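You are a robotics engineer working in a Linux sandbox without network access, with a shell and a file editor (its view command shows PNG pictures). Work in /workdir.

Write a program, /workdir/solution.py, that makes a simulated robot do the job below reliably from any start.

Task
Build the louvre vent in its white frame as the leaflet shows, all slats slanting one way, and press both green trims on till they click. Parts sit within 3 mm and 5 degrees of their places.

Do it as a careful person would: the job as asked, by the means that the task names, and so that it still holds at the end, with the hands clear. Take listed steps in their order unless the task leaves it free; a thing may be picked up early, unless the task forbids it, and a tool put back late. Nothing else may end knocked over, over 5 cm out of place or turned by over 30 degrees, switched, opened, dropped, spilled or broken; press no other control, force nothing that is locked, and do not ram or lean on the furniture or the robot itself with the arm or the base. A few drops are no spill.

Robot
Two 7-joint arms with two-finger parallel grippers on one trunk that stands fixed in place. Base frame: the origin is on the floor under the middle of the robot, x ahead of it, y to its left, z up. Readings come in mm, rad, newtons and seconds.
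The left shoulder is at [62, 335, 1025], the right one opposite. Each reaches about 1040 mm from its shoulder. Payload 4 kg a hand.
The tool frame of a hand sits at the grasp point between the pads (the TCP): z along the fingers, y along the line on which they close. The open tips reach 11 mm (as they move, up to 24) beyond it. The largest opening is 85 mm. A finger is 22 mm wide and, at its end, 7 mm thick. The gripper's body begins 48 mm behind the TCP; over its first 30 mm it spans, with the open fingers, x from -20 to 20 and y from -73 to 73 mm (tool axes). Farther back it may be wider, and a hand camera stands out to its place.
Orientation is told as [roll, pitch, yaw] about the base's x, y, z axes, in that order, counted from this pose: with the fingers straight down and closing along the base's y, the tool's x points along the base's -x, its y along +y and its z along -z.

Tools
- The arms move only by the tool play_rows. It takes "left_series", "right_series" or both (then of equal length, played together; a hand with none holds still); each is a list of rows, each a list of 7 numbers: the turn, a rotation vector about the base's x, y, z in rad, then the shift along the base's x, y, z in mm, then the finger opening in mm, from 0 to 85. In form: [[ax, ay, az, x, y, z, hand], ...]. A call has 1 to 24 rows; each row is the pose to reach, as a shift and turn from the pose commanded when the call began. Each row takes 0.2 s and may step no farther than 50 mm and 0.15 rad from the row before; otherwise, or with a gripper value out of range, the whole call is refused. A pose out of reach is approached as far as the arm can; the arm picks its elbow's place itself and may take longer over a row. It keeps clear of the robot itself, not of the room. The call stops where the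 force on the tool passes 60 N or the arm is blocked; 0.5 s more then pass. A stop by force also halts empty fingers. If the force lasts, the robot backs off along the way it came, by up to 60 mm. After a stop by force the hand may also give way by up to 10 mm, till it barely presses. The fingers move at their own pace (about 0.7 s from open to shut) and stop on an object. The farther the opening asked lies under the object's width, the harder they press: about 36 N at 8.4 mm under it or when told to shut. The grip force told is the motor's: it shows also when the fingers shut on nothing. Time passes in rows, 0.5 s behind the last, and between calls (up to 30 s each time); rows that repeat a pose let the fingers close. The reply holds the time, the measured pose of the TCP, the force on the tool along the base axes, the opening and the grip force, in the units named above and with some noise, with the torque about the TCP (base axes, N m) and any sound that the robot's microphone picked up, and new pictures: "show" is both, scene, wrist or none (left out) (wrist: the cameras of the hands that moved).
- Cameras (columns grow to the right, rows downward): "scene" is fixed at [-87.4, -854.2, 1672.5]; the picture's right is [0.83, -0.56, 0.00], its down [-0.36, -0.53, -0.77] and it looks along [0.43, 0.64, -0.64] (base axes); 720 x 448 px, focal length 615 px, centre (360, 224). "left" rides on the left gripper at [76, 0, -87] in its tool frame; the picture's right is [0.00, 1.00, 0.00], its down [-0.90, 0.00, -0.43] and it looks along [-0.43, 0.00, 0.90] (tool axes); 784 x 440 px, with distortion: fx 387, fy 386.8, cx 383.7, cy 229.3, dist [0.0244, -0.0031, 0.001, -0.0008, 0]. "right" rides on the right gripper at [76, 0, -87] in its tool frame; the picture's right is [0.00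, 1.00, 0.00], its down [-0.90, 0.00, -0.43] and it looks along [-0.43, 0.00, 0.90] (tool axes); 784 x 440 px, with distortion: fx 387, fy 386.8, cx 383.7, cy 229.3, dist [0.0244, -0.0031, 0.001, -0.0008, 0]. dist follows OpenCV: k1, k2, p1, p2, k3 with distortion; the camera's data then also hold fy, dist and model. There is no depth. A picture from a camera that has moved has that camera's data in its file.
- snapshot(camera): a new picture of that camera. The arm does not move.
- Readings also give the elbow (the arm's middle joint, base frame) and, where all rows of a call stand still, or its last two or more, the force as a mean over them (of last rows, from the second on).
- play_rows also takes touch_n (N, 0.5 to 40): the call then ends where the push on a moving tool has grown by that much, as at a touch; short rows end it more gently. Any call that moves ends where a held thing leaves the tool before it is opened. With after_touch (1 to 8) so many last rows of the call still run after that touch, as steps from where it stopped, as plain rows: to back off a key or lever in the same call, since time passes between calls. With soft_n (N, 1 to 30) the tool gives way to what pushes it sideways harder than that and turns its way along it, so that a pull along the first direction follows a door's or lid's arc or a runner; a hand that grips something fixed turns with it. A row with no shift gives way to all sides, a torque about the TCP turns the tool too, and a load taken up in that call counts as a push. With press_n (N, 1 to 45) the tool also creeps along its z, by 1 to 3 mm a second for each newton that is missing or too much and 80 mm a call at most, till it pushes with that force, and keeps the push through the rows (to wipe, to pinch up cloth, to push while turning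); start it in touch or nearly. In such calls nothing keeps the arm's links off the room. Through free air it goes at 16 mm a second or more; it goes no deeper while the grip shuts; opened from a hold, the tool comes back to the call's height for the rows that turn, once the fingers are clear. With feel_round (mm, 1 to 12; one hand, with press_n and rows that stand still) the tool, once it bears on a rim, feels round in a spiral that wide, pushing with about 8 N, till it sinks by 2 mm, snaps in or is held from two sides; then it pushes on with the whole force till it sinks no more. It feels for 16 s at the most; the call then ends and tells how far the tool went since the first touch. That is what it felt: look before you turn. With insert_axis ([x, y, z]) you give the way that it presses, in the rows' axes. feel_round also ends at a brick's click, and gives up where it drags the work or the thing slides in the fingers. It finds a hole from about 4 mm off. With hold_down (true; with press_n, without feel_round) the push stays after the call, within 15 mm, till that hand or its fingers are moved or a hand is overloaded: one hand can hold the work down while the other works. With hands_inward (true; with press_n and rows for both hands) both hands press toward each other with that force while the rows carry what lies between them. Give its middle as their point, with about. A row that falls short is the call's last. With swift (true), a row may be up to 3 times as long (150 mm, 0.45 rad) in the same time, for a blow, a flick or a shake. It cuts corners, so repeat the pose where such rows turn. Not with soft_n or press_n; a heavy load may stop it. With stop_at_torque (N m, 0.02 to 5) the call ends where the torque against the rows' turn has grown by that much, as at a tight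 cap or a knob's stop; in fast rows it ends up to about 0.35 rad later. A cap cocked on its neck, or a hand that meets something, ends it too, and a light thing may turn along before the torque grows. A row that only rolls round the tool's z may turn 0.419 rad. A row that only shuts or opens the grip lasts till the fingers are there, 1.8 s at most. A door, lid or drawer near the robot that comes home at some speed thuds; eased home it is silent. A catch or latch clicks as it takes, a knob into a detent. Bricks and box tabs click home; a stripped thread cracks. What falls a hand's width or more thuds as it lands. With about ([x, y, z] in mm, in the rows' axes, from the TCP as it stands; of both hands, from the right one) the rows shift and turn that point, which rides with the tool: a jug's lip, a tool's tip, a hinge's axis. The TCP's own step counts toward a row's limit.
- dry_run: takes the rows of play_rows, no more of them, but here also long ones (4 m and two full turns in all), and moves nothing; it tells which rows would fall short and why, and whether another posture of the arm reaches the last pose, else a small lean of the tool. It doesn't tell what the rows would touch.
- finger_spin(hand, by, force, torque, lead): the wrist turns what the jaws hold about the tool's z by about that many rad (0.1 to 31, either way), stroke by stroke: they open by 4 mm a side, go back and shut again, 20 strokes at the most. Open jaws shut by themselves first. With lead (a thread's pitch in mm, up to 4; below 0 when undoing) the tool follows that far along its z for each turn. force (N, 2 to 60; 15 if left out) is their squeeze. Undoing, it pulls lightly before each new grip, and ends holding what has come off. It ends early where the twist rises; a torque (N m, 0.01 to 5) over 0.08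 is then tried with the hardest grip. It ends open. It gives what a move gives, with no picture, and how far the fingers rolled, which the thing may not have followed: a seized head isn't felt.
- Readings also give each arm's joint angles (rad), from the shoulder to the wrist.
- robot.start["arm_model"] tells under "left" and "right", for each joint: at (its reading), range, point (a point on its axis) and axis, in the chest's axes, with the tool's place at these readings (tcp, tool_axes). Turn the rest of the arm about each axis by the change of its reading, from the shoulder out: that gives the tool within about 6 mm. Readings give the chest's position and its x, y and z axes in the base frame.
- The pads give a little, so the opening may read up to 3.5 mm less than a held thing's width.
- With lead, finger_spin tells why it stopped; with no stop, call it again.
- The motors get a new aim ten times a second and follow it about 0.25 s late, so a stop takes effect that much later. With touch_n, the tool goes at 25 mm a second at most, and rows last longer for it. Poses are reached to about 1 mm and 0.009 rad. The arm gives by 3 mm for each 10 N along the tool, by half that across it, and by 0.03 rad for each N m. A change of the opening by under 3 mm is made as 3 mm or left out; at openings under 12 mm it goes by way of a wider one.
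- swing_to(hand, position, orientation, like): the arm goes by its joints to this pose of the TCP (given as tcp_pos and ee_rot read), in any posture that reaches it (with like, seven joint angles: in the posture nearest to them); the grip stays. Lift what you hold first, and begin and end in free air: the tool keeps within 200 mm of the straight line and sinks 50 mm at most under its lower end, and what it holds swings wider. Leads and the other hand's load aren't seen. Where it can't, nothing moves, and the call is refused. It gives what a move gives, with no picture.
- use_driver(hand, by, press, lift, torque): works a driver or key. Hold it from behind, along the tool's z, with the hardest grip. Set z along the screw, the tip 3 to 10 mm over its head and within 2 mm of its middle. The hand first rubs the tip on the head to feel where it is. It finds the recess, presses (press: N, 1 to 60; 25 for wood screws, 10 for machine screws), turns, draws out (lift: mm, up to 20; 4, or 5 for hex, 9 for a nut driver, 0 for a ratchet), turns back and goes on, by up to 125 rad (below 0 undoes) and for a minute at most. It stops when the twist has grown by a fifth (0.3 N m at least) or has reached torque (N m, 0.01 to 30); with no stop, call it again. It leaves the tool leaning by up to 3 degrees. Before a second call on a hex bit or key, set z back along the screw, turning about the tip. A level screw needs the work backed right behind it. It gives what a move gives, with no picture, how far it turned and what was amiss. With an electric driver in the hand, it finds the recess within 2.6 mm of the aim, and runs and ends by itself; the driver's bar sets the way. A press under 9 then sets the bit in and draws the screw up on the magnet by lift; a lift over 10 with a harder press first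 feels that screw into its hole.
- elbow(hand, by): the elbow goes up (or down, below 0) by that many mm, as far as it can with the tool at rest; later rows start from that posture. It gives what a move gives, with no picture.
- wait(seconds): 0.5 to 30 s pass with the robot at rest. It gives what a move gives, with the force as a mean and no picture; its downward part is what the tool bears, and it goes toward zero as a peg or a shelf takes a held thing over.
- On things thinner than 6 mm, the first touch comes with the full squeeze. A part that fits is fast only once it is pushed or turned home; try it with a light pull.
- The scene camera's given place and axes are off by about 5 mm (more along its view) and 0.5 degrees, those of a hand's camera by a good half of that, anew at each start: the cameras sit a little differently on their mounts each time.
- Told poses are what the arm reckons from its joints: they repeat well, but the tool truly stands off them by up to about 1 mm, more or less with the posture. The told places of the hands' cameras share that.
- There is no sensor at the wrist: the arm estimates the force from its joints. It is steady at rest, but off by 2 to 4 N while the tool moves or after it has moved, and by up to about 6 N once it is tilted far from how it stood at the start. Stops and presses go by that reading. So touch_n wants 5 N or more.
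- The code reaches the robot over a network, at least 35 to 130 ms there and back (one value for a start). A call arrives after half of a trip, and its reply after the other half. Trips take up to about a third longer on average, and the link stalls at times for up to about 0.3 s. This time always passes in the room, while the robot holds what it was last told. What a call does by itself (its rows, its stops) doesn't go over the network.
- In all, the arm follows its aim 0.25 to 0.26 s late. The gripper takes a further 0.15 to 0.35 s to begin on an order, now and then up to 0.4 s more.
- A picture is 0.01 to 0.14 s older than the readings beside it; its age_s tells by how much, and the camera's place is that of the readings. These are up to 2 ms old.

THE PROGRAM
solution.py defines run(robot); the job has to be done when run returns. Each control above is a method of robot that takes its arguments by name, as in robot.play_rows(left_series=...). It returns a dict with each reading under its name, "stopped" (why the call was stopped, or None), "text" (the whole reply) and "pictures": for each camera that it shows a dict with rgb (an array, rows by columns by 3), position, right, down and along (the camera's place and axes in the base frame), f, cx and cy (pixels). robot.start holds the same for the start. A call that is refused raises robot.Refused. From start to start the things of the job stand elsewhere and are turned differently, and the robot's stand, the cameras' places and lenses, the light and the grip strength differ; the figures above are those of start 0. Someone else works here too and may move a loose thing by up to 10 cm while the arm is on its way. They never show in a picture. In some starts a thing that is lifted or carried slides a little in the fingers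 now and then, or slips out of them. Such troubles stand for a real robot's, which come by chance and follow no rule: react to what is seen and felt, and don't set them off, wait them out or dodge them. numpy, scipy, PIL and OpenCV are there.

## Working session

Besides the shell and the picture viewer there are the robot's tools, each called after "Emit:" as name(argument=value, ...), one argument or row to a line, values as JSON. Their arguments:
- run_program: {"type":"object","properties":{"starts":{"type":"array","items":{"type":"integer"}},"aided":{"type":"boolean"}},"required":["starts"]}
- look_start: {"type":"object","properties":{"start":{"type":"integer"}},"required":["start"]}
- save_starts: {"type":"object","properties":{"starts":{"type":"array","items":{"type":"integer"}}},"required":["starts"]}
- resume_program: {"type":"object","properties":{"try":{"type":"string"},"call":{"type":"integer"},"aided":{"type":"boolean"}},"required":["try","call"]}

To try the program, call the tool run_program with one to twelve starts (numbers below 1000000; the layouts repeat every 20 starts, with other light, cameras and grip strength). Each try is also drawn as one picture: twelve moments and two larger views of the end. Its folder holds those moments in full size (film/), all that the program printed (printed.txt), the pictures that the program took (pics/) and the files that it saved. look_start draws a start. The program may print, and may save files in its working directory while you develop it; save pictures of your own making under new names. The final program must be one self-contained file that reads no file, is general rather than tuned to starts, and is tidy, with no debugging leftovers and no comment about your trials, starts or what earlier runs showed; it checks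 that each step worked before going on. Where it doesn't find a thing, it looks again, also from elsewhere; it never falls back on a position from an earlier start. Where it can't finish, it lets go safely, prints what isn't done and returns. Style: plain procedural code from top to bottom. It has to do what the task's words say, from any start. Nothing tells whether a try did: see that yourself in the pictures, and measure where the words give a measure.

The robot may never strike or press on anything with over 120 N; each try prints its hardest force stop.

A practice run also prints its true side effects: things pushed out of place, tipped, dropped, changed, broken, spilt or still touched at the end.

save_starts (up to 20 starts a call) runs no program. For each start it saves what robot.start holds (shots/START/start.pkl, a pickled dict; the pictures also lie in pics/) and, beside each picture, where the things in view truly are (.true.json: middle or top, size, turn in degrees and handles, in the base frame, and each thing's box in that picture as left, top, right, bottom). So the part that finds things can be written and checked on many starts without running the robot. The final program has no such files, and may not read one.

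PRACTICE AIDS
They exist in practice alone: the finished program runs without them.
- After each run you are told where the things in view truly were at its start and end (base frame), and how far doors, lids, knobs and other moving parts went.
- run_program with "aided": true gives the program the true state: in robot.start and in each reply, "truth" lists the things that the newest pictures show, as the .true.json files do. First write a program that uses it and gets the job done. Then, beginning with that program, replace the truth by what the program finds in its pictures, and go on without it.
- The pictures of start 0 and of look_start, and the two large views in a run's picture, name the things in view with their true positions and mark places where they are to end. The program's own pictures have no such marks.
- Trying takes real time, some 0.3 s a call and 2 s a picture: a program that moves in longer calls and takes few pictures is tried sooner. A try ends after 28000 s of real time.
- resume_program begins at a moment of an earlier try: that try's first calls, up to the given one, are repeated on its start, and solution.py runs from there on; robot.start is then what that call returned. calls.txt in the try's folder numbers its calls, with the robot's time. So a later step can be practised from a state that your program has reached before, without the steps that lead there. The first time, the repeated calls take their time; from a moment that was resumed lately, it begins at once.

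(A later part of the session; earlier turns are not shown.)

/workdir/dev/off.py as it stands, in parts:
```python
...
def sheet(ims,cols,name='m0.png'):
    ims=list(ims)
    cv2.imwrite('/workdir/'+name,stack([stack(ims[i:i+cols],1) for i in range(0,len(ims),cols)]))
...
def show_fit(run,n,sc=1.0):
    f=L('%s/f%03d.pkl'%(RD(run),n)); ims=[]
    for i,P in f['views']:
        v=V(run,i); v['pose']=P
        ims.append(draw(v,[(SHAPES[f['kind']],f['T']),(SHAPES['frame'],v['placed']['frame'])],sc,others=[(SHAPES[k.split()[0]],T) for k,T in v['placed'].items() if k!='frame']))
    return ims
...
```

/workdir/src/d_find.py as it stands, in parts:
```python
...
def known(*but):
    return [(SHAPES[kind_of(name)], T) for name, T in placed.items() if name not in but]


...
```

```bash
cd /workdir && cat src/e_job.py; cat dev/debug.py dev/build.sh dev/res.py dev/lg
```

```text
# ---------------------------------------------------------------- handling a part

GRIPS = {"screen": (12, 5.5), "holder": (12, 34.5), "slat": (3, 26.0), "trim": (21, 2.5)}   # width, fingertips' height
ENTRY = {"screen": 33.0, "holder": 33.0, "slat": 27.0, "trim": 6.4}   # from first contact to the seat
HOVER = {"screen": 75.0, "holder": 75.0, "slat": 42.0, "trim": 20.0}
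TAKERS = {"screen": ["frame"], "holder": ["frame"], "slat": ["holder far", "holder near"], "trim": ["frame"]}
CARRY_HEIGHT = 92.0


def raised(T, by):
    return T @ pose((0, 0, by))


def clearance(form, T, things):
    """The least distance between a shape at T and the things."""
    least = np.inf
    for other, at in things:
        for points, boxes in ((put(inv(at) @ T, form["points"]), other["boxes"]),
                              (put(inv(T) @ at, other["points"]), form["boxes"])):
            out = np.maximum(boxes[:, 0] - points[:, None], points[:, None] - boxes[:, 1])
            least = min(least, norm(np.maximum(out, 0), axis=-1).min())
    return least


def plan_grip(name, goal, hands):
    """The hand, its pose in the part's axes and the part's goal that make the easiest move."""
    kind, T = kind_of(name), placed[name]
    width, height = GRIPS[kind]
    form, plans = hand_shape(width + 12), []
    near = [(other, at) for other, at in known(name) if norm((at - T)[:3, 3]) < 330]
    offsets = (0,) if kind == "slat" else (0, -32, 32, -64, 64)
    for hand, yaw, lean, along, turn in itertools.product(hands, (90, 270), (0, -10, 10, -20, 20), offsets,
                                                          (0,) if kind == "holder" else (0, 180)):
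        tips = pose((0, along, height + 11 * np.sin(np.radians(abs(lean)))), roll=lean)
        grip = raised(tips @ pose(yaw=yaw) @ FINGERS_DOWN, -tip_reach(width))
        end = goal @ pose(yaw=turn)
        stops = T @ grip, shifted(T @ grip, (0, 0, 90)), end @ grip, raised(end, HOVER[kind] + 20) @ grip
        cost = 10 * sum(strain(hand, U) for U in stops) + abs(lean) / 8 + abs(along) / 20
        cost += sum(norm(from_shoulder(hand, U)) / 400 - 0.3 * SIDE[hand] * U[1, 0] for U in stops[::2])
        plans.append((cost, hand, grip, end))
    best = None
    for cost, hand, grip, end in sorted(plans, key=lambda plan: plan[0]):
        if best and cost > best[0]:
            break
        cost += 2 * max(0.0, 5 - clearance(form, T @ grip, near))
        if not best or cost < best[0]:
            best = cost, hand, grip, end
    log("  plan", name, best[0], best[1], "yaw", hand_yaw(T @ best[2]), hand_yaw(best[3] @ best[2]), best[2][:3, 3], "clear", clearance(form, T @ best[2], near))  #D
    return best[1:]


def travel(hand, goal, grip=None, floor=130.0):
    """Goes up, across at a safe height and down to the goal."""
    here = bot["aim"][hand]
    if norm(offset(here, goal)) < 2 and grip in (None, bot["grip"][hand]):
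        return True
    height = max(table_height() + floor, min(here[2, 3], goal[2, 3]))
    for T in (here, goal):
        if T[2, 3] < height - 3 and not go(hand, shifted(T, (0, 0, height - T[2, 3])), grip):
            return False
    return go(hand, goal, grip)


def rest(hand):
    travel(hand, rest_pose(hand), 85)


def holding(hand, kind):
    return abs(opening(hand) - GRIPS[kind][0]) < (2 if kind == "slat" else 4)


def still_there(hand, name):
    """Whether a loose part lies between the open fingers as expected."""
    kind, T = kind_of(name), placed[name]
    view = look(hand)
    U, match, _ = locate([view], SHAPES[kind], T, doubt_of(1, 1, 1, 0.5, 0.5, 0.5), known(name), [[0, 5], [1, 2]], (0,))
    colour = colour_share(kind, [view], U, known(name))
    log("  still there", match, colour, offset(T, U))  #D
    return match > 0.4 and colour > 0.5


def viewpoint(kind, T, grip):
    """A pose above a loose part from which the camera sees its far end, or a slat's face."""
    above = T @ shifted(grip, (0, -grip[1, 3], 0))
    if kind == "slat":
        return shifted(above, (-35, 0, 75))
    return shifted(above @ pose((-25, 0, 0)), (0, 0, 95))


def pick(name, goal):
    """Takes a loose part. Returns the hand, its pose in the part's axes and the goal, or None."""
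    kind = kind_of(name)
    width = GRIPS[kind][0]
    for _ in range(3):
        hand, grip, end = plan_grip(name, goal, ["right"] if kind == "slat" else list(OTHER))
        if kind == "slat":
            travel(OTHER[hand], lookout(OTHER[hand], kind, goal), 85)
        else:
            rest(OTHER[hand])
        travel(hand, viewpoint(kind, placed[name], grip), 60)
        match, T = refine(kind, [look(hand)], placed[name], known(name))
        moved = offset(placed[name], T)
        log("  near look", name, match, moved)  #D
        if match < 0.45:
            return None
        placed[name] = T
        if norm(moved) < 10:
            break
    above = shifted(T @ grip, (0, 0, 75))
    go(hand, shifted(T @ grip, (0, 0, 32)), width + 12)
    if still_there(hand, name) and go(hand, T @ grip, touch_n=8) and still_there(hand, name):
        log("  at grip", offset(T @ grip, tool(hand)))  #D
        set_fingers(hand, 0)
        log("  gap", opening(hand), bot["read"][hand + "_gripper_force"], bot["read"][hand + "_force"])  #D
        if holding(hand, kind):
            del placed[name]
            return hand, centred(inv(T) @ tool(hand)), end
        set_fingers(hand, width + 12)
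    go(hand, above)
    return None


def lookout(hand, kind, goal):
    """Where a hand's camera sees both the frame and a part over its goal."""
    x, y, z = placed["frame"][:3, 3]
    if kind == "slat":
        spot = x, goal[1, 3] + 115 * SIDE[hand], z + 150
    else:
        spot = (x + goal[0, 3]) / 2, y + 200 * SIDE[hand], z + 200
    return pose(spot, yaw=-90 * SIDE[hand]) @ pose(pitch=-14) @ FINGERS_DOWN


def held_pose(kind, guess, own, other):
    """Where a held part is, from the hand's own picture and the other hand's, and how well it matches."""
    form = SHAPES[kind]
    fixed, more = anchored(own, guess, [(form, guess)], TAKERS[kind])
    other = anchored(other, guess, [(form, guess)], TAKERS[kind])[0]
    guess = fixed["pose"] @ inv(own["pose"]) @ guess
    fits = []
    for slide, turn in ((0.7, 0.3), (2.5, 1.5), (7, 7)):
        T, _, doubt = locate([fixed, other], form, guess, doubt_of(0.15, slide, slide, turn, 0.3, 0.1), known(),
                             ([1, 2, 3], [1, 2, 3]))
        held = locate([fixed], form, T, doubt + doubt_of(0.1, 0.2, 0.2, 0.1, 0.1, 0.05), known(), (), (0,))[1]
        U, seen, left = locate([other], form, T, doubt + more + doubt_of(0.2, 0.2, 0.2, 0.1, 0.1, 0.1), known(), [[0, 5]])
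        log("  held", kind, slide, held, seen, offset(guess, T), offset(T, U), np.sqrt(np.diag(left)))  #D
        fits.append(((held + seen) / 2 - 0.01 * slide, U))
        if held > 0.6 and seen > 0.7:
            break
    match, T = max(fits, key=lambda fit: fit[0])
    note(kind, T, [fixed, other], guess=own["pose"] @ inv(fixed["pose"]) @ guess)  #D
    return T, match


def measure(hand, kind, grip):
    """The hand's pose in the held part's axes, or None if the part isn't seen there."""
    T, match = held_pose(kind, tool(hand) @ inv(grip), look(hand), look(OTHER[hand]))
    return inv(T) @ tool(hand) if match > 0.4 else None


def centred(grip):
    """A grip as it is once the pads have squared the part up between them."""
    side = np.sign(grip[0, 1])
    square = pose()
    square[:3, :3] = Rotation.align_vectors([[side, 0, 0]], [grip[:3, 1]])[0].as_matrix()
    grip = shifted(square @ shifted(grip, -grip[:3, 3]), grip[:3, 3] * [0, 1, 1])
    return grip


def seated(hand, kind, goal):
    """The part's pose if the cameras see it sit in its place, else None."""
    hands = [OTHER[hand]] if kind == "slat" else [hand, OTHER[hand]]
    views = [anchored(look(h), goal, [(SHAPES[kind], goal)], TAKERS[kind])[0] for h in hands]
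    T, match, doubt = locate(views, SHAPES[kind], goal, doubt_of(0.3 if kind == "slat" else 0.7, 1, 1.5, 0.5, 0.5, 0.3),
                             known(), ([2, 3], [0, 5], [1, 2]), (1, 2))
    off = offset(goal, T)
    log("  seated", kind, match, off, np.sqrt(np.diag(doubt)))  #D
    note(kind, T, views)  #D
    return T if match > 0.4 and norm(off[:2]) < 2.5 and abs(off[2]) < 3 and abs(off[3]) < 1.0 else None


def fit(hand, kind, grip, goal):
    """Brings the held part into its place. Returns whether it is there."""
    hover = raised(goal, HOVER[kind])
    here = tool(hand) @ inv(grip)
    for T in (here, hover):
        go(hand, shifted(T @ grip, (0, 0, max(0.0, table_height() + CARRY_HEIGHT - T[2, 3]))), step=22)
        if not holding(hand, kind):
            return False
    for attempt in range(6):
        go(hand, hover @ grip, step=15)
        travel(OTHER[hand], lookout(OTHER[hand], kind, goal), 85)
        if not holding(hand, kind):
            return False
        seen = measure(hand, kind, grip)
        if seen is None:
            continue
        grip = seen
        go(hand, raised(goal, ENTRY[kind] + 4) @ grip, step=12)
        log("  before", offset(goal, tool(hand) @ inv(grip)), bot["read"][hand + "_force"])  #D
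        go(hand, raised(goal, -2) @ grip, step=5, touch_n=7)
        left = offset(goal, tool(hand) @ inv(grip))
        log("  after", left, bot["read"][hand + "_force"])  #D
        if left[2] < 2.5 and seated(hand, kind, goal) is not None:
            return True
    return False


def let_go(hand, kind):
    set_fingers(hand, GRIPS[kind][0] + 12)
    go(hand, raised(bot["aim"][hand], -50), step=20)


def press_trim(hand, trim):
    """Presses on a trim's middle with the shut fingers. Returns whether it clicked."""
    touch = raised(pose(put(trim, (0, 0, 12)), yaw=-90 * SIDE[hand]) @ FINGERS_DOWN, -tip_reach(0))
    go(hand, shifted(touch, (0, 0, 30)), 0)
    clicked = False
    for force in (30, 40, 40):
        go(hand, shifted(touch, (0, 0, 6)))
        reply = play(hand, [shifted(touch, (0, 0, -depth)) for depth in np.linspace(-4, 36, 21)], touch_n=force)
        clicked = any(sound in reply["text"] for sound in ("snap", "click"))
        log("  press", force, clicked, (tool(hand) - touch)[:3, 3], bot["read"][hand + "_force"], reply.get("heard"))  #D
        if clicked:
            break
    go(hand, shifted(touch, (0, 0, 60)))
    return clicked


def slat_place(k):
    """Where a slat sits in slot k of both holders, as they stand."""
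    seat = pose((0, FIRST_SLOT - SLOT_PITCH * k, 44), roll=SLANT) @ pose((0, -0.5, -SLOT_DEPTH), yaw=90)
    far, near = (placed[name][:3, 3] + placed[name][:3, :3] @ seat[:3, 3] for name in ("holder far", "holder near"))
    T = pose((far + near) / 2, yaw=heading(far - near))
    T[:3, :3] = T[:3, :3] @ seat[:3, :3]
    T[:3, 3] -= T[:3, 1] * ((T - placed["frame"])[:3, 3] @ placed["frame"][:3, 0]) * np.sign(T[0, 1])
    return T


def steps():
    """The parts in the leaflet's order, each with its place."""
    F = placed["frame"]
    yield "screen", F @ pose((0, 0, FLOOR))
    yield "holder far", F @ pose((55, 0, FLOOR))
    yield "holder near", F @ pose((-55, 0, FLOOR))
    for k in range(8):
        yield f"slat {k + 1}", slat_place(k)
    yield "trim far", F @ pose((54.5, 0, POST_TOP + 1))
    yield "trim near", F @ pose((-54.5, 0, POST_TOP + 1))


def loose(kind):
    return [name for name in placed if name.startswith(kind + " loose")]


def find_again(kind):
    """Looks over the table, spot by spot, till it has found the loose parts of one kind."""
    count = {"screen": 1, "holder": 2, "trim": 2}[kind] - sum(kind_of(n) == kind for n in placed) + len(loose(kind))
    last = [placed.pop(name)[:3, 3] - placed["frame"][:3, 3] for name in loose(kind)]
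    spots = [(x, y) for x, y, _ in last] + [(-130, 40), (-60, 280), (-60, -260), (-200, 200), (-200, -200)]
    views, found = [], []
    for x, y in spots:
        hand = "left" if y > 0 else "right"
        rest(OTHER[hand])
        views.append(anchored(look_from(hand, min(x, 0), y + 30 * SIDE[hand], 280), placed["frame"])[0])
        found = search(kind, views, known(), count)
        if len(found) == count:
            break
    placed.update({f"{kind} loose {k}": T for k, T in enumerate(found)})


def install(name, goal):
    kind = kind_of(name)
    for attempt in range(4):
        if attempt or not loose(kind):
            if kind != "slat":
                find_again(kind)
        if not loose(kind):
            continue
        source = min(loose(kind), key=lambda n: norm((placed[n] - goal)[:3, 3]) if kind != "slat" else placed[n][0, 3])
        held = pick(source, goal)
        if held is None:
            continue
        hand, grip, end = held
        if not fit(hand, kind, grip, end):
            log("FAILED", opening(hand))  #D
            if not holding(hand, kind):  #D
                travel(hand, shifted(tool(hand), (0, 0, 100)), 85); look(hand); look(OTHER[hand])  #D
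            return False
        let_go(hand, kind)
        T = seated(hand, kind, end)
        if T is None:
            return False
        placed[name] = T
        return kind != "trim" or press_trim(hand, end)
    return False


def run(robot):
    bot.update(robot=robot, read=dict(robot.start), grip={hand: 85 for hand in OTHER},
               mount={hand: MOUNT for hand in OTHER}, aim={})
    resume() if RESUME else survey(find_frame())
    for name, place in itertools.islice(steps(), STOP):
        if name in placed:
            continue
        checkpoint(name)  #D
        log("STEP", name)  #D
        if not install(name, place):
            print("Not done:", name)
            break
    for hand in OTHER:
        rest(hand)


import pickle, time
np.set_printoptions(precision=2, suppress=True, linewidth=220)
DBG = {"n": 0, "calls": 0, "t0": time.time(), "log": open("log.txt", "w")}
def log(*a):
    print("[%d %.0f]" % (DBG["calls"], bot["read"].get("t", 0)), *[("%.2f" % x if isinstance(x, (float, np.floating)) else x) for x in a], file=DBG["log"], flush=True)
def trace(control, arguments, reply):
    DBG["calls"] += 1
    usual = ("t:", "chest", "stops so far") + tuple(h + k for h in ("left", "right") for k in ("_tcp_pos", "_ee_rot", "_force", "_mean force", "_ft_torque", "_finger_gap", "_gripper_force", "_joint angles", "_elbow", " joints allow"))
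    extra = [l for l in reply["text"].splitlines() if l.strip() and not l.startswith(usual) and not l.startswith(("picture", "pics/"))]
    try:
        P = []
        for h in ("left", "right"):
            w = put(tool(h), (0, 0, -310)); e = np.array(bot["read"][h + "_elbow"]); t = put(tool(h), (0, 0, -100))
            P.append(np.r_[np.linspace(e, w, 12), np.linspace(w, t, 8)])
        arms = norm(P[0][:, None] - P[1], axis=-1).min() - 100
        hands = 999 if norm((tool("left") - tool("right"))[:3, 3]) > 330 else clearance(hand_shape(opening("left")), tool("left"), [(hand_shape(opening("right")), tool("right"))])
        if arms < 60 or hands < 35: log("   CLOSE arms", arms, "hands", hands)
    except Exception as e: log("ERR", e)
    if extra: log("   reply", control, str(extra).replace("the force on the tool changed by as much as was asked; the commanded pose now lies on the row's line, as far along as the tool got", "TOUCH"))
def keep(view, hand):
    DBG["n"] += 1
    view["id"] = DBG["n"]
    slim = {k: v for k, v in view.items() if k not in ("image", "masks", "hands")}
    slim["hands"] = [({"boxes": s["boxes"]}, T) for s, T in view["hands"]]
    rgb = bot["read"]["pictures"][hand]["rgb"]
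    slim["jpg"] = cv2.imencode(".jpg", rgb[:, :, ::-1], [cv2.IMWRITE_JPEG_QUALITY, 97, cv2.IMWRITE_JPEG_SAMPLING_FACTOR, cv2.IMWRITE_JPEG_SAMPLING_FACTOR_444])[1]
    slim["told"] = view_of(bot["read"]["pictures"][hand])["pose"]
    slim["read"] = {k: v for k, v in bot["read"].items() if k not in ("pictures", "arm_model")}
    slim["placed"] = dict(placed)
    slim["hand"] = hand; slim["call"] = DBG["calls"]; slim["mount"] = dict(bot["mount"])
    pickle.dump(slim, open("v%03d.pkl" % DBG["n"], "wb"))
def note(kind, T, views, **k):
    pickle.dump({**k, "kind": kind, "T": T, "views": [(v["id"], v["pose"]) for v in views]}, open("f%03d.pkl" % views[0]["id"], "wb"))
STOP = 99
RESUME = None
def checkpoint(name):
    pickle.dump({"placed": placed, "mount": bot["mount"], "aim": bot["aim"], "grip": bot["grip"], "calls": DBG["calls"]}, open("c_%s.pkl" % name.replace(" ", "_"), "wb"))
    log("cpu", time.process_time(), "real", time.time() - DBG["t0"])
def resume():
    st = pickle.loads(RESUME)
    placed.update(st["placed"]); bot.update(mount=st["mount"], aim=st["aim"], grip=st["grip"]); DBG["calls"] = st["calls"]
    if "chest position" not in bot["read"]: bot["read"]["chest position"] = [0, 0, 1024.6]
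#!/bin/bash
# usage: build.sh [extra file]  (dev build)
cd /workdir
cat src/a_geo.py dev/debug.py src/b_vis.py src/c_mot.py $(ls src/d_*.py src/e_*.py src/f_*.py 2>/dev/null) $1 > solution.py
python3 -m py_compile solution.py
# res.py RUN STEP [STOP]: builds a solution that resumes there
import sys,glob,pickle,subprocess
d=glob.glob('/workdir/runs/'+sys.argv[1]+'*')[0]
b=open('%s/c_%s.pkl'%(d,sys.argv[2]),'rb').read()
open('/workdir/dev/x.py','w').write('RESUME=%r\nSTOP=%s\n'%(b,sys.argv[3] if len(sys.argv)>3 else 99))
subprocess.run(['/workdir/dev/build.sh','dev/x.py']); print(d.split('/')[-1],'call',pickle.loads(b)['calls'])
#!/bin/bash
# lg RUN [from-pattern] [exclude]
f=$(ls -d /workdir/runs/$1* | head -1)/log.txt
sed -n "/${2:-STEP}/,\$p" $f | grep -v "${3:-anchor\|refine}" | cut -c1-150
```

```bash
cd /workdir && cat dev/off.py; ls runs | tail -8; tail -22 runs/017_start3/log.txt | cut -c1-170; echo; tail -16 runs/017_start4/log.txt | cut -c1-170; echo; grep -h "seated slat" runs/017*/log.txt | cut -c1-150
```

```text
import sys,glob,json,time,pickle,os
sys.path.insert(0,'/workdir/dev')
from tools import stack, L
for _f in sorted(glob.glob('/workdir/src/[a-f]_*.py')): exec(compile(open(_f).read(),_f,'exec'))
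np.set_printoptions(precision=2,suppress=True,linewidth=220)
def log(*a): print(*[("%.2f" % x if isinstance(x, (float, np.floating)) else x) for x in a])
def V(run,n):
    d=glob.glob('/workdir/runs/'+run+'*')[0] if not os.path.isdir('/workdir/runs/'+run) else '/workdir/runs/'+run
    v=L('%s/v%03d.pkl'%(d,n)); rgb=cv2.imdecode(v['jpg'],1)[:,:,::-1]
    v['rgb']=rgb; v['image']=cv2.GaussianBlur(rgb.astype(np.float32),(0,0),0.6); return v
def draw(v,items=(),sc=1.0,gamma=0.7,others=()):
    im=cv2.resize((255*(v['rgb'][:,:,::-1]/255.)**gamma).astype(np.uint8),None,fx=sc,fy=sc,interpolation=cv2.INTER_CUBIC if sc>=1 else cv2.INTER_AREA)
    for f,T in items:
        P=f['points']; q,ok=pixels(v,T,P)
        ok&=~hidden(v,T,P,list(items)+list(others),-0.15)&~hidden(v,T,P,v['hands'],0.5)
        for p in q[ok]: cv2.circle(im,(int(((p[0]+.5)*sc-.5)*16),int(((p[1]+.5)*sc-.5)*16)),10,(0,0,255),-1,cv2.LINE_AA,4)
    cv2.putText(im,'%s %s call %s'%(v.get('id'),v.get('hand'),v.get('call')),(4,14),0,0.45,(0,255,255),1)
    return im
def sheet(ims,cols,name='m0.png'):
    ims=list(ims)
    cv2.imwrite('/workdir/'+name,stack([stack(ims[i:i+cols],1) for i in range(0,len(ims),cols)]))
def truth(s): return json.load(open(f'/workdir/shots/{s%20}/pics/000_scene.true.json'))['things']
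def note(*a,**k): pass
def RD(run): return glob.glob('/workdir/runs/'+run+'*')[0] if not os.path.isdir('/workdir/runs/'+run) else '/workdir/runs/'+run
def show_fit(run,n,sc=1.0):
    f=L('%s/f%03d.pkl'%(RD(run),n)); ims=[]
    for i,P in f['views']:
        v=V(run,i); v['pose']=P
        ims.append(draw(v,[(SHAPES[f['kind']],f['T']),(SHAPES['frame'],v['placed']['frame'])],sc,others=[(SHAPES[k.split()[0]],T) for k,T in v['placed'].items() if k!='frame']))
    return ims
if __name__=='__main__' and sys.argv[1]=='f':
    sc=float(sys.argv[3]); sheet(sum([show_fit(sys.argv[2],int(n),sc) for n in sys.argv[4:]],[]),max(1,int(1600/(784*sc))))
elif __name__=='__main__':
    run=sys.argv[1]; sc=float(sys.argv[2]); ns=[]
    for a in sys.argv[3:]:
        ns+=list(range(int(a.split('-')[0]),int(a.split('-')[-1])+1))
    sheet([draw(V(run,n),sc=sc) for n in ns],max(1,int(1600/(784*sc))))
013_start0
014_start0
015_start0
016_start0
017_start1
017_start2
017_start3
017_start4
[187 345]     anchor 69 0.54 [ 0.14 -0.79 -0.78 -0.02 -0.08  0.03] [0.36 0.1  0.12 0.11 0.09 0.09]
[187 345]   seated slat 0.92 [ 0.02 -0.12  0.19 -0.13  0.02  0.  ] [0.3  0.35 0.14 0.19 0.49 0.3 ]
[190 349]     anchor 70 0.49 [ 0.45 -0.47 -0.72  0.02 -0.18  0.19] [0.36 0.1  0.12 0.11 0.09 0.09]
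[190 349]   seated slat 0.88 [-0.02 -0.03 -0.3  -0.03 -0.05 -0.  ] [0.3  0.4  0.12 0.19 0.49 0.3 ]
[190 349] cpu 34.73 real 322.38
[190 349] STEP slat 6
[190 349]   plan slat loose 5 2.57 right yaw 89.97 179.96 [-0.   -0.   49.65] clear 8.00
[194 358]     refine slat 0.90 0.97 0 [  11.34 -302.08    8.45   -0.12   -0.16   -0.03] [0.18 0.44 0.81]
[194 358]   near look slat loose 5 0.90 [ 0.32 -0.03 -0.46 -0.02 -0.   -0.03]
[196 360]   still there 0.88 0.98 [-0.    0.35 -0.07 -0.19 -0.01  0.09]
[198 363]   still there 0.85 0.98 [-0.13  0.46  0.27 -0.19  0.05  0.07]
[198 363]   at grip [-0.03 -0.    0.77 -0.16 -0.01 -0.13]
[199 364]   gap 2.80 23.70 [1.4, 1.2, -0.1]
[204 375]     anchor 74 0.71 [ 0.6  -0.71  0.42 -0.16 -0.05  0.06] [0.11 0.06 0.22 0.08 0.1  0.06]
[204 375]     anchor 75 0.55 [ 1.02 -0.35 -0.39 -0.01 -0.3   0.05] [0.2  0.15 0.17 0.11 0.1  0.09]
[204 375]   held slat 0.70 0.90 0.83 [-0.03 -0.24 -0.04  0.02 -0.02 -0.  ] [-0.02 -0.02 -0.    0.   -0.    0.  ] [0.24 0.18 0.1  0.13 0.2  0.14]
[205 376]   before [-0.49  0.19 31.43  0.13  0.11 -0.17] [1.9, 0.1, -0.9]
[206 379]   after [ 0.01  0.19 -0.05  0.22  0.05 -0.01] [0.1, -3.5, 2.2]
[207 379]     anchor 76 0.54 [ 0.87 -0.61 -0.52 -0.02 -0.2   0.07] [0.19 0.11 0.13 0.11 0.09 0.09]
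[207 379]   seated slat 0.71 [-0.   -0.12  0.29  0.02 -0.01  0.  ] [0.3  0.37 0.14 0.19 0.49 0.3 ]
[210 384]     anchor 77 0.52 [ 0.85 -0.7  -0.63 -0.02 -0.2   0.1 ] [0.19 0.1  0.13 0.11 0.09 0.09]
[210 384]   seated slat 0.26 [-0.02  0.08 -0.4  -0.05 -0.04 -0.  ] [0.3  0.51 0.12 0.19 0.49 0.3 ]

[89 178]   plan slat loose 0 2.01 right yaw 89.83 180.02 [-0.   -0.   49.65] clear 8.00
[93 186]     refine slat 0.68 0.95 0 [-158.32 -302.81    7.85   -0.08   -0.13   -0.21] [0.2  0.48 0.85]
[93 186]   near look slat loose 0 0.68 [ 1.01 -0.77 -0.39 -0.   -0.03 -0.12]
[95 188]   still there 0.82 0.97 [-0.15  0.08 -0.1  -0.07  0.03 -0.  ]
[97 191]   still there 0.89 0.98 [-0.55  0.15  0.21 -0.04  0.42  0.05]
[97 191]   at grip [ 0.32  0.55  0.33 -0.01  0.04  0.22]
[98 192]   gap 2.80 25.00 [-0.4, -0.5, -0.7]
[103 202]     anchor 38 0.74 [-1.17 -0.6   1.58  0.05  0.08 -0.2 ] [0.13 0.07 0.25 0.1  0.16 0.07]
[103 202]     anchor 39 0.72 [-0.22  0.92 -0.52  0.09 -0.07 -0.01] [0.55 0.17 0.21 0.13 0.12 0.12]
[103 202]   held slat 0.70 0.75 0.86 [ 0.11 -0.31  0.37  0.11  0.31 -0.01] [-0.05 -0.08  0.01  0.04 -0.02 -0.  ] [0.25 0.19 0.11 0.14 0.26 0.15]
[104 203]   before [-0.56  0.01 30.93  0.05  0.11 -0.17] [1.1, -0.1, -0.2]
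[105 206]   after [ 0.96 -1.01 -0.33 -0.09  0.    0.05] [0.6, -1.0, 3.4]
[106 206]     anchor 40 0.69 [ 0.    0.72 -1.35  0.03 -0.04 -0.04] [0.55 0.2  0.21 0.11 0.12 0.12]
[106 206]   seated slat 0.77 [ 0.01 -0.51  0.83  0.14 -0.    0.01] [0.29 0.37 0.14 0.19 0.49 0.3 ]
[109 210]     anchor 41 0.70 [ 0.05  0.84 -1.28  0.04 -0.05  0.02] [0.54 0.19 0.2  0.1  0.12 0.12]
[109 210]   seated slat 0.37 [-0.03  0.04  0.42  0.12 -0.04  0.01] [0.3  0.5  0.12 0.19 0.5  0.3 ]

[107 214]   seated slat 0.90 [ 0.02 -0.11  0.48  0.02  0.01 -0.  ] [0.29 0.35 0.12 0.17 0.49 0.3 ]
[110 218]   seated slat 0.58 [-0.03  0.22  0.02  0.17 -0.04 -0.01] [0.29 0.4  0.11 0.17 0.49 0.3 ]
[127 247]   seated slat 0.89 [-0.   -0.19  0.57  0.06 -0.01  0.  ] [0.3  0.35 0.14 0.19 0.49 0.3 ]
[130 252]   seated slat 0.68 [-0.01  0.05  0.02 -0.   -0.02 -0.  ] [0.3  0.37 0.12 0.19 0.49 0.3 ]
[147 282]   seated slat 0.92 [-0.01  0.11  0.66  0.03 -0.02 -0.  ] [0.29 0.34 0.13 0.18 0.49 0.3 ]
[150 286]   seated slat 0.81 [-0.03  0.13  0.18  0.05 -0.05 -0.  ] [0.3  0.38 0.12 0.18 0.49 0.3 ]
[167 316]   seated slat 0.93 [-0.01 -0.06  0.75  0.06 -0.02  0.  ] [0.3  0.35 0.13 0.18 0.49 0.3 ]
[170 320]   seated slat 0.67 [-0.02  0.26  0.35 -0.01 -0.04 -0.  ] [0.3  0.38 0.12 0.18 0.49 0.3 ]
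[187 349]   seated slat 0.92 [ 0.02 -0.31  0.76 -0.06  0.02  0.  ] [0.3  0.34 0.14 0.2  0.49 0.3 ]
[190 354]   seated slat 0.78 [-0.02 -0.19  0.43 -0.   -0.04  0.  ] [0.3  0.38 0.12 0.18 0.49 0.3 ]
[208 384]   seated slat 0.84 [-0.01 -0.07  0.94  0.14 -0.02  0.  ] [0.3  0.36 0.14 0.19 0.49 0.3 ]
[211 388]   seated slat 0.59 [-0.02 -0.29  0.29  0.03 -0.05  0.01] [0.3  0.45 0.12 0.18 0.49 0.3 ]
[228 419]   seated slat 0.87 [-0.02 -0.   -0.09 -0.04 -0.04  0.  ] [0.3  0.35 0.14 0.18 0.49 0.3 ]
[231 423]   seated slat 0.57 [-0.02  0.35  0.24  0.   -0.04 -0.  ] [0.3  0.42 0.13 0.19 0.49 0.3 ]
[248 454]   seated slat 0.75 [ 0.01 -0.07 -0.28  0.12  0.02  0.  ] [0.3  0.36 0.15 0.19 0.49 0.3 ]
[251 459]   seated slat 0.94 [-0.02 -0.1  -0.79  0.14 -0.05  0.  ] [0.3  0.39 0.13 0.19 0.49 0.3 ]
[103 204]   seated slat 0.69 [-0.02 -0.47  1.06  0.15 -0.02  0.01] [0.29 0.38 0.13 0.18 0.49 0.3 ]
[106 208]   seated slat 0.69 [-0.03 -0.66  0.56  0.21 -0.03  0.01] [0.29 0.38 0.13 0.19 0.49 0.3 ]
[123 237]   seated slat 0.80 [-0.   -0.52  0.07 -0.44 -0.01  0.  ] [0.3  0.37 0.16 0.21 0.49 0.3 ]
[126 241]   seated slat 0.66 [-0.01 -0.42  0.27  0.14 -0.03  0.01] [0.3  0.39 0.14 0.2  0.49 0.3 ]
[107 212]   seated slat 0.72 [ 0.04 -0.19  0.83 -0.03  0.01  0.01] [0.29 0.39 0.12 0.18 0.49 0.3 ]
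[110 216]   seated slat 0.66 [ 0.04 -0.21 -0.08 -0.09 -0.    0.01] [0.29 0.39 0.11 0.18 0.49 0.3 ]
[127 245]   seated slat 0.75 [ 0.01 -0.17  0.73  0.01  0.01  0.  ] [0.3  0.38 0.14 0.19 0.49 0.3 ]
[130 249]   seated slat 0.74 [-0.01  0.27  0.6  -0.01 -0.02 -0.  ] [0.3  0.38 0.12 0.19 0.49 0.3 ]
[147 279]   seated slat 0.57 [ 0.01 -0.42  0.86  0.09  0.01  0.01] [0.3  0.42 0.13 0.19 0.49 0.3 ]
[150 282]   seated slat 0.70 [ 0.   -0.03  0.72  0.07 -0.01  0.  ] [0.3  0.38 0.12 0.18 0.49 0.3 ]
[167 312]   seated slat 0.70 [-0.01  0.15  0.2   0.02 -0.02 -0.  ] [0.3  0.41 0.13 0.18 0.49 0.3 ]
[170 316]   seated slat 0.65 [-0.    0.53 -0.19 -0.01 -0.02 -0.01] [0.3  0.39 0.12 0.18 0.49 0.3 ]
[187 345]   seated slat 0.92 [ 0.02 -0.12  0.19 -0.13  0.02  0.  ] [0.3  0.35 0.14 0.19 0.49 0.3 ]
[190 349]   seated slat 0.88 [-0.02 -0.03 -0.3  -0.03 -0.05 -0.  ] [0.3  0.4  0.12 0.19 0.49 0.3 ]
[207 379]   seated slat 0.71 [-0.   -0.12  0.29  0.02 -0.01  0.  ] [0.3  0.37 0.14 0.19 0.49 0.3 ]
[210 384]   seated slat 0.26 [-0.02  0.08 -0.4  -0.05 -0.04 -0.  ] [0.3  0.51 0.12 0.19 0.49 0.3 ]
[106 206]   seated slat 0.77 [ 0.01 -0.51  0.83  0.14 -0.    0.01] [0.29 0.37 0.14 0.19 0.49 0.3 ]
[109 210]   seated slat 0.37 [-0.03  0.04  0.42  0.12 -0.04  0.01] [0.3  0.5  0.12 0.19 0.5  0.3 ]
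```

View /workdir/start0/pics/000_scene.png

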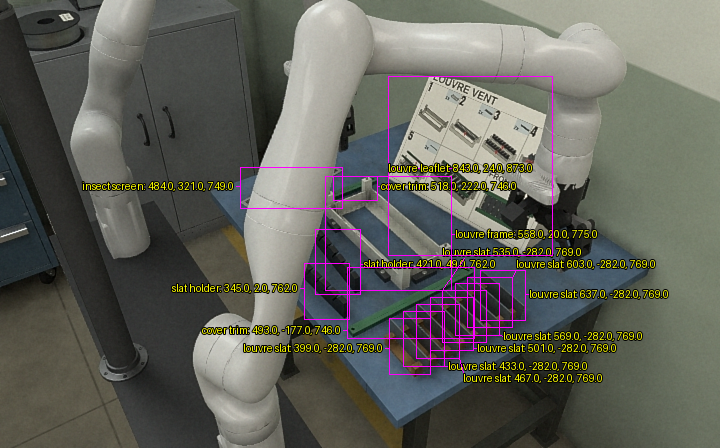

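```bash
cd /workdir && python3 -c "
from dev.off import *
sheet(show_fit('017_start3',76)+show_fit('017_start3',77)+show_fit('017_start4',40)+show_fit('017_start4',41),2)"
```

```text
(no output)
```

View /workdir/m0.png

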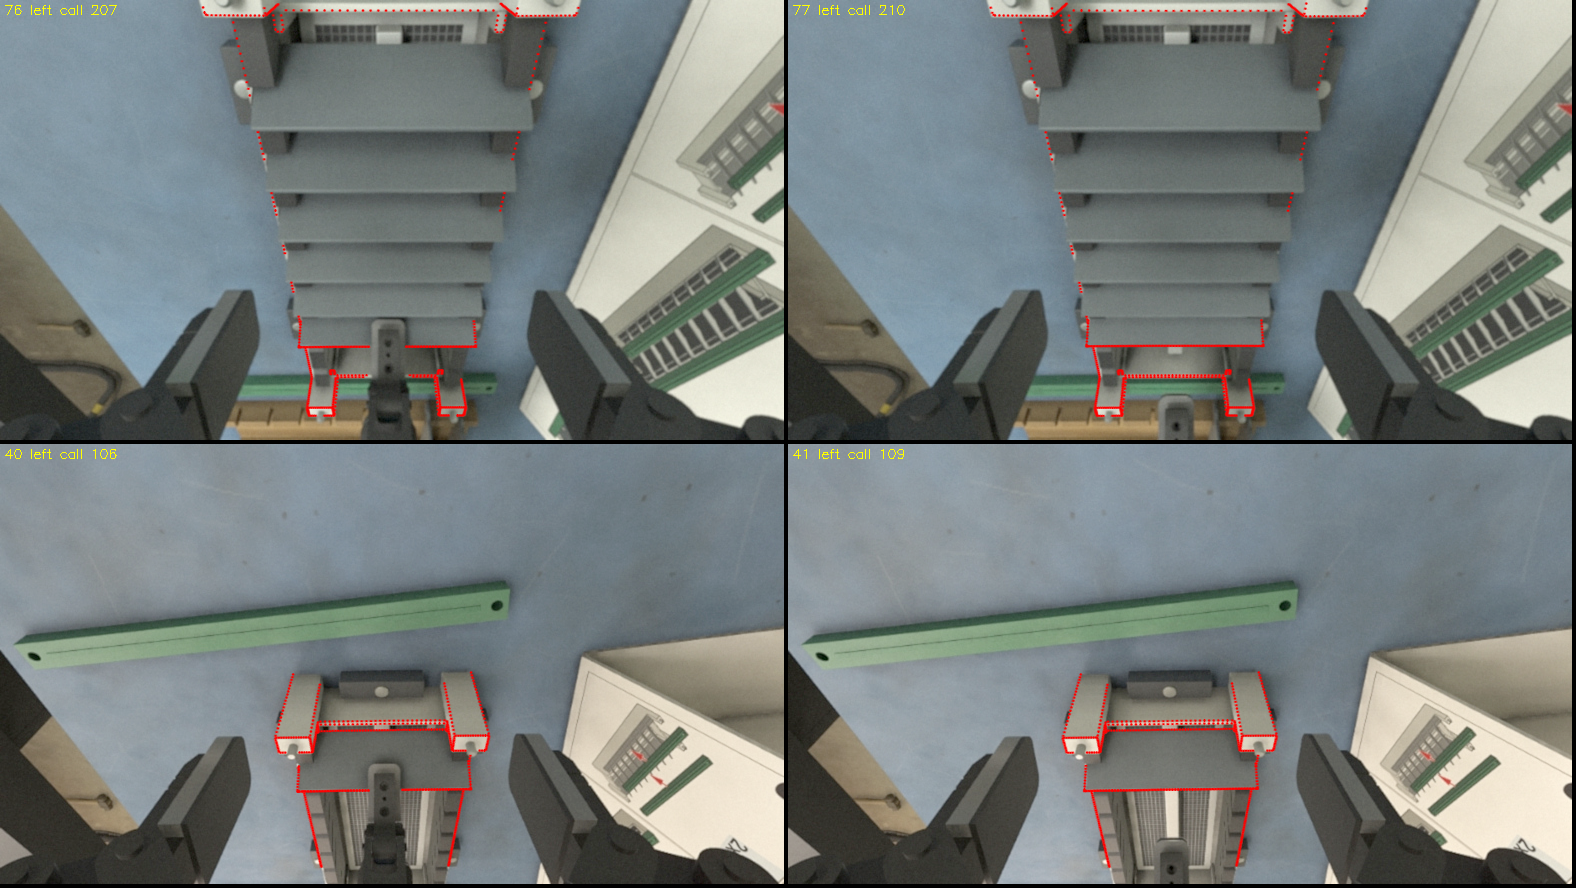

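```bash
cd /workdir && sed -n '/STEP holder near/,/STEP slat 1/p' runs/017_start3/log.txt | cut -c1-190; echo; sed -n '/STEP screen/,/STEP holder far/p' runs/017_start4/log.txt | cut -c1-190; grep -h "CLOSE\|SHORT" runs/017*/log.txt | cut -c1-120 | head -20
```

```text
[55 120] STEP holder near
[55 120]   plan holder loose 0 2.50 left yaw 88.00 269.97 [ 0.   0.  58.3] clear 90.53
[60 133]     refine holder 0.97 0.97 0.94 [-195.77   19.69    0.24   -0.13   -0.02  178.05] [0.23 0.28 0.55]
[60 133]     refine holder 0.92 0.97 0.01 [-195.56   26.54    0.29    0.04   -0.06   -1.94] [0.24 0.29 0.53]
[60 133]   near look holder loose 0 0.97 [-0.16  0.29  0.6   0.05  0.04  0.02]
[62 135]   still there 0.87 0.87 [ 0.08 -0.3   0.26  0.03  0.05 -0.01]
[64 138]   still there 0.61 0.73 [ 0.11 -0.23  0.26  0.05  0.05 -0.07]
[64 138]   at grip [ 0.13 -0.28  0.12  0.03  0.01 -0.1 ]
[65 140]   gap 12.10 28.40 [-0.3, -0.5, 0.2]
[72 154]     anchor 26 0.49 [ 1.44  0.04 -0.13  0.02 -0.05  0.05] [0.19 0.72 0.69 0.18 0.2  0.1 ]
[72 154]     anchor 27 0.87 [-0.08 -0.52 -0.52 -0.17  0.04  0.04] [0.16 0.25 0.33 0.07 0.14 0.05]
[72 154]   held holder 0.70 0.69 0.92 [ 0.06 -0.22 -0.06  0.04 -0.16  0.  ] [ 0.14 -0.08  0.09  0.02 -0.17 -0.01] [0.18 0.62 0.36 0.15 0.2  0.09]
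[73 156]   before [ 0.11 -0.13 36.97  0.04 -0.21 -0.1 ] [0.1, -0.1, -0.6]
[74 158]    reply play_rows ["stopped in row 8 (left hand): TOUCH"]
[74 158]   after [ 0.43  0.3  16.76  0.56 -0.33 -0.1 ] [-0.1, -1.1, 1.5]
[77 162]     anchor 28 0.80 [ 0.98  0.01 -0.09  0.01 -0.04  0.15] [0.19 0.71 0.67 0.18 0.2  0.09]
[77 162]     anchor 29 0.85 [-0.1  -0.55 -0.56 -0.18  0.03  0.03] [0.16 0.25 0.33 0.07 0.14 0.05]
[77 162]   held holder 0.70 0.48 0.20 [ 0.09 -0.47  0.64  0.04  0.1   0.08] [ 0.63  0.09 -0.16  0.06  0.33  0.21] [0.17 0.58 0.37 0.26 0.22 0.09]
[77 162]   held holder 2.50 0.59 0.74 [ 0.1   9.21 -3.32  6.76  0.1   0.06] [ 0.22 -0.04  0.27  0.18  0.12 -0.06] [0.16 0.52 0.38 0.2  0.19 0.08]
[77 162]   held holder 7 0.61 0.70 [ 0.11  8.68 -2.68  7.02  0.09  0.07] [ 0.25 -0.04  0.02 -0.02  0.15 -0.06] [0.16 0.5  0.38 0.18 0.19 0.08]
[78 165]   before [ 0.6   0.7  36.42  0.26 -0.07  0.12] [-1.1, 1.0, -0.7]
[79 167]    reply play_rows ["stopped in row 8 (left hand): TOUCH"]
[79 167]   after [ 0.53  2.57 13.31 -0.14 -0.19  0.08] [0.0, 2.3, 1.5]
[82 171]     anchor 30 0.00 [ 0.56 -0.07  0.11 -0.02 -0.01  0.09] [0.69 0.76 0.74 0.19 0.2  0.19]
[82 171]     anchor 31 0.88 [-0.03 -1.37 -0.77 -0.17  0.05  0.16] [0.16 0.26 0.34 0.08 0.15 0.05]
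[82 171]   held holder 0.70 0.34 0.14 [-0.05 -1.72  1.7   0.21 -0.18 -0.01] [-0.23  0.15  0.21 -0.15 -0.05  0.  ] [0.25 0.76 0.48 0.27 0.25 0.12]
[82 171]   held holder 2.50 0.68 0.91 [ 0.2  -8.09  3.62 -6.78  0.43 -0.  ] [ 0.08  0.27 -0.16 -0.02 -0.02 -0.05] [0.18 0.69 0.3  0.13 0.2  0.08]
[83 174]   before [ 0.2   0.4  36.75  0.27  0.13  0.08] [0.1, -1.1, -1.0]
[84 176]   after [ 0.16 -0.7   0.45 -0.13  0.07  0.08] [-0.4, -2.0, 3.7]
[85 177]     anchor 32 1.00 [-0.28 -0.    0.02  0.   -0.01  0.09] [0.18 0.8  0.79 0.2  0.2  0.13]
[86 178]     anchor 33 0.90 [-0.11 -1.5  -0.7  -0.13  0.07  0.17] [0.18 0.3  0.37 0.1  0.15 0.06]
[86 178]   seated holder 0.47 [ 0.42 -1.05  0.87 -0.23  0.01  0.12] [0.21 0.17 0.17 0.17 0.28 0.06]
[89 183]     anchor 34 0.98 [-0.44 -0.18  0.34 -0.04 -0.02  0.18] [0.13 0.68 0.57 0.19 0.2  0.06]
[90 184]     anchor 35 0.89 [-0.1  -1.54 -0.75 -0.16  0.05  0.18] [0.14 0.29 0.31 0.07 0.14 0.05]
[90 184]   seated holder 0.62 [ 0.26 -0.42  0.46 -0.15  0.15  0.24] [0.17 0.13 0.16 0.12 0.24 0.05]
[90 184] cpu 24.78 real 164.17
[90 184] STEP slat 1

[10 37] STEP screen
[10 37]   plan screen loose 0 2.20 left yaw 186.52 269.93 [ 0.   0.  29.3] clear 70.96
[13 55]     refine screen 0.73 0.97 0 [-78.35 318.87   0.21  -0.07  -0.02 -83.32] [0.07 0.67 0.43]
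[13 55]   near look screen loose 0 0.73 [ 0.06 -1.18 -0.61  0.02  0.05  0.09]
[15 57]   still there 0.38 0.88 [ 1.42  0.01 -0.02  0.03  0.11  0.41]
[19 63]     anchor 7 0.82 [-0.64  0.64 -0.39 -0.08 -0.03  0.14] [0.23 0.53 0.55 0.17 0.17 0.11]
[19 63]     refine screen 0.98 0.98 0 [-140.48  271.04    0.74   -0.16    0.    -83.1 ] [0.27 0.33 0.61]
[19 63]   plan screen loose 0 2.05 left yaw 186.83 269.93 [ 0.   0.  29.3] clear 38.85
[22 70]     refine screen 0.73 0.97 0 [-141.58  271.09    0.17   -0.09    0.02  -82.95] [0.07 0.68 0.43]
[22 70]   near look screen loose 0 0.73 [-0.18 -1.08 -0.57  0.04  0.05  0.15]
[24 72]   still there 0.93 0.92 [ 0.14  0.   -0.06  0.12 -0.07  0.  ]
[26 75]   still there 0.82 0.80 [ 0.04 -0.    0.11  0.09 -0.05 -0.  ]
[26 75]   at grip [ 0.15 -0.12 -0.19  0.04 -0.1   0.19]
[27 76]   gap 12.00 30.50 [-0.6, 1.9, -0.1]
[33 87]     anchor 11 1.00 [-0.48  0.    0.15  0.03  0.03  0.14] [0.23 0.8  0.17 0.15 0.19 0.08]
[33 87]     anchor 12 0.95 [ 0.96 -1.05  0.65  0.1  -0.05 -0.18] [0.15 0.21 0.29 0.12 0.14 0.04]
[33 87]   held screen 0.70 0.98 0.79 [-0.03  0.26  0.38  0.04  0.17 -0.01] [-0.03  0.14 -0.02  0.03 -0.01  0.  ] [0.11 0.51 0.27 0.2  0.2  0.08]
[34 89]   before [-0.3   0.2  37.08  0.08 -0.16  0.14] [-1.0, -0.2, -1.2]
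[35 91]   after [ 0.2   0.1   0.48  0.08 -0.16  0.14] [-0.9, 1.1, 2.3]
[36 92]     anchor 13 0.84 [-0.56 -0.    0.12  0.02 -0.    0.08] [0.09 0.8  0.1  0.1  0.2  0.08]
[37 93]     anchor 14 0.93 [ 0.91 -0.83  0.57  0.12 -0.   -0.15] [0.16 0.29 0.38 0.14 0.15 0.08]
[37 93]   seated screen 0.99 [0.23 0.02 0.16 0.14 0.07 0.15] [0.05 0.64 0.23 0.24 0.17 0.05]
[40 98]     anchor 15 0.97 [-0.54 -0.   -0.02  0.04 -0.01  0.12] [0.08 0.8  0.15 0.14 0.2  0.09]
[41 99]     anchor 16 0.94 [ 0.97 -0.8   0.7   0.15 -0.01 -0.16] [0.12 0.27 0.28 0.1  0.15 0.06]
[41 99]   seated screen 0.96 [-0.01 -0.41  0.02 -0.09  0.14  0.16] [0.06 0.37 0.23 0.13 0.21 0.05]
[41 99] cpu 17.53 real 84.90
[41 99] STEP holder far
```

```bash
cd /workdir && sed -n '/STEP slat 3/,$p' runs/017_start2/log.txt | cut -c1-190; ls runs/017_start2 | head -30 | tr '\n' ' '; ls runs/017_start2/film | head -20 | tr '\n' ' '
```

```text
[126 241] STEP slat 3
[126 241]   plan slat loose 2 2.05 right yaw 90.01 179.81 [-0.   -0.   49.65] clear 8.00
[130 249]     refine slat 0.80 0.92 0 [ -88.87 -302.05    7.99    0.01   -0.2     0.03] [0.21 0.37 0.93]
[130 249]   near look slat loose 2 0.80 [ 2.01  0.19 -0.38  0.   -0.09 -0.02]
[132 251]   still there 0.86 0.95 [-0.18 -0.22  0.06  0.03  0.18 -0.05]
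[134 254]   still there 0.87 0.95 [-0.35 -0.21  0.14 -0.02  0.26  0.1 ]
[134 254]   at grip [ 0.1   0.21 -0.04  0.09 -0.05 -0.02]
[135 255]   gap 2.80 30.80 [-1.0, 1.3, 1.0]
[137 261]    reply play_rows ['stopped in row 19 (right hand): the held thing left the tool; the commanded pose is now the measured one']
[137 261] FAILED 0.00
c_holder_far.pkl c_holder_near.pkl c_screen.pkl c_slat_1.pkl c_slat_2.pkl c_slat_3.pkl calls.txt f008.pkl f010.pkl f012.pkl f017.pkl f019.pkl f021.pkl f026.pkl f028.pkl f030.pkl f035.pkl f037.pkl f039.pkl f040.pkl f044.pkl f046.pkl f047.pkl film film.png log.txt pics printed.txt solution.py v001.pkl 00_0s.png 01_28s.png 02_59s.png 03_74s.png 04_91s.png 05_108s.png 06_130s.png 07_153s.png 08_183s.png 09_205s.png 10_243s.png 11_272s.png 
```

```bash
cd /workdir && python3 - <<'E'
import re
s=open('src/e_job.py').read()
s=s.replace("known(), ([2, 3], [0, 5], [1, 2]), (1, 2))","known(), ([2, 3], [0, 5], [1, 2]), (2,) if kind == \"slat\" else (1, 2))")
open('src/e_job.py','w').write(s)
E
dev/build.sh
```

```text
(no output)
```

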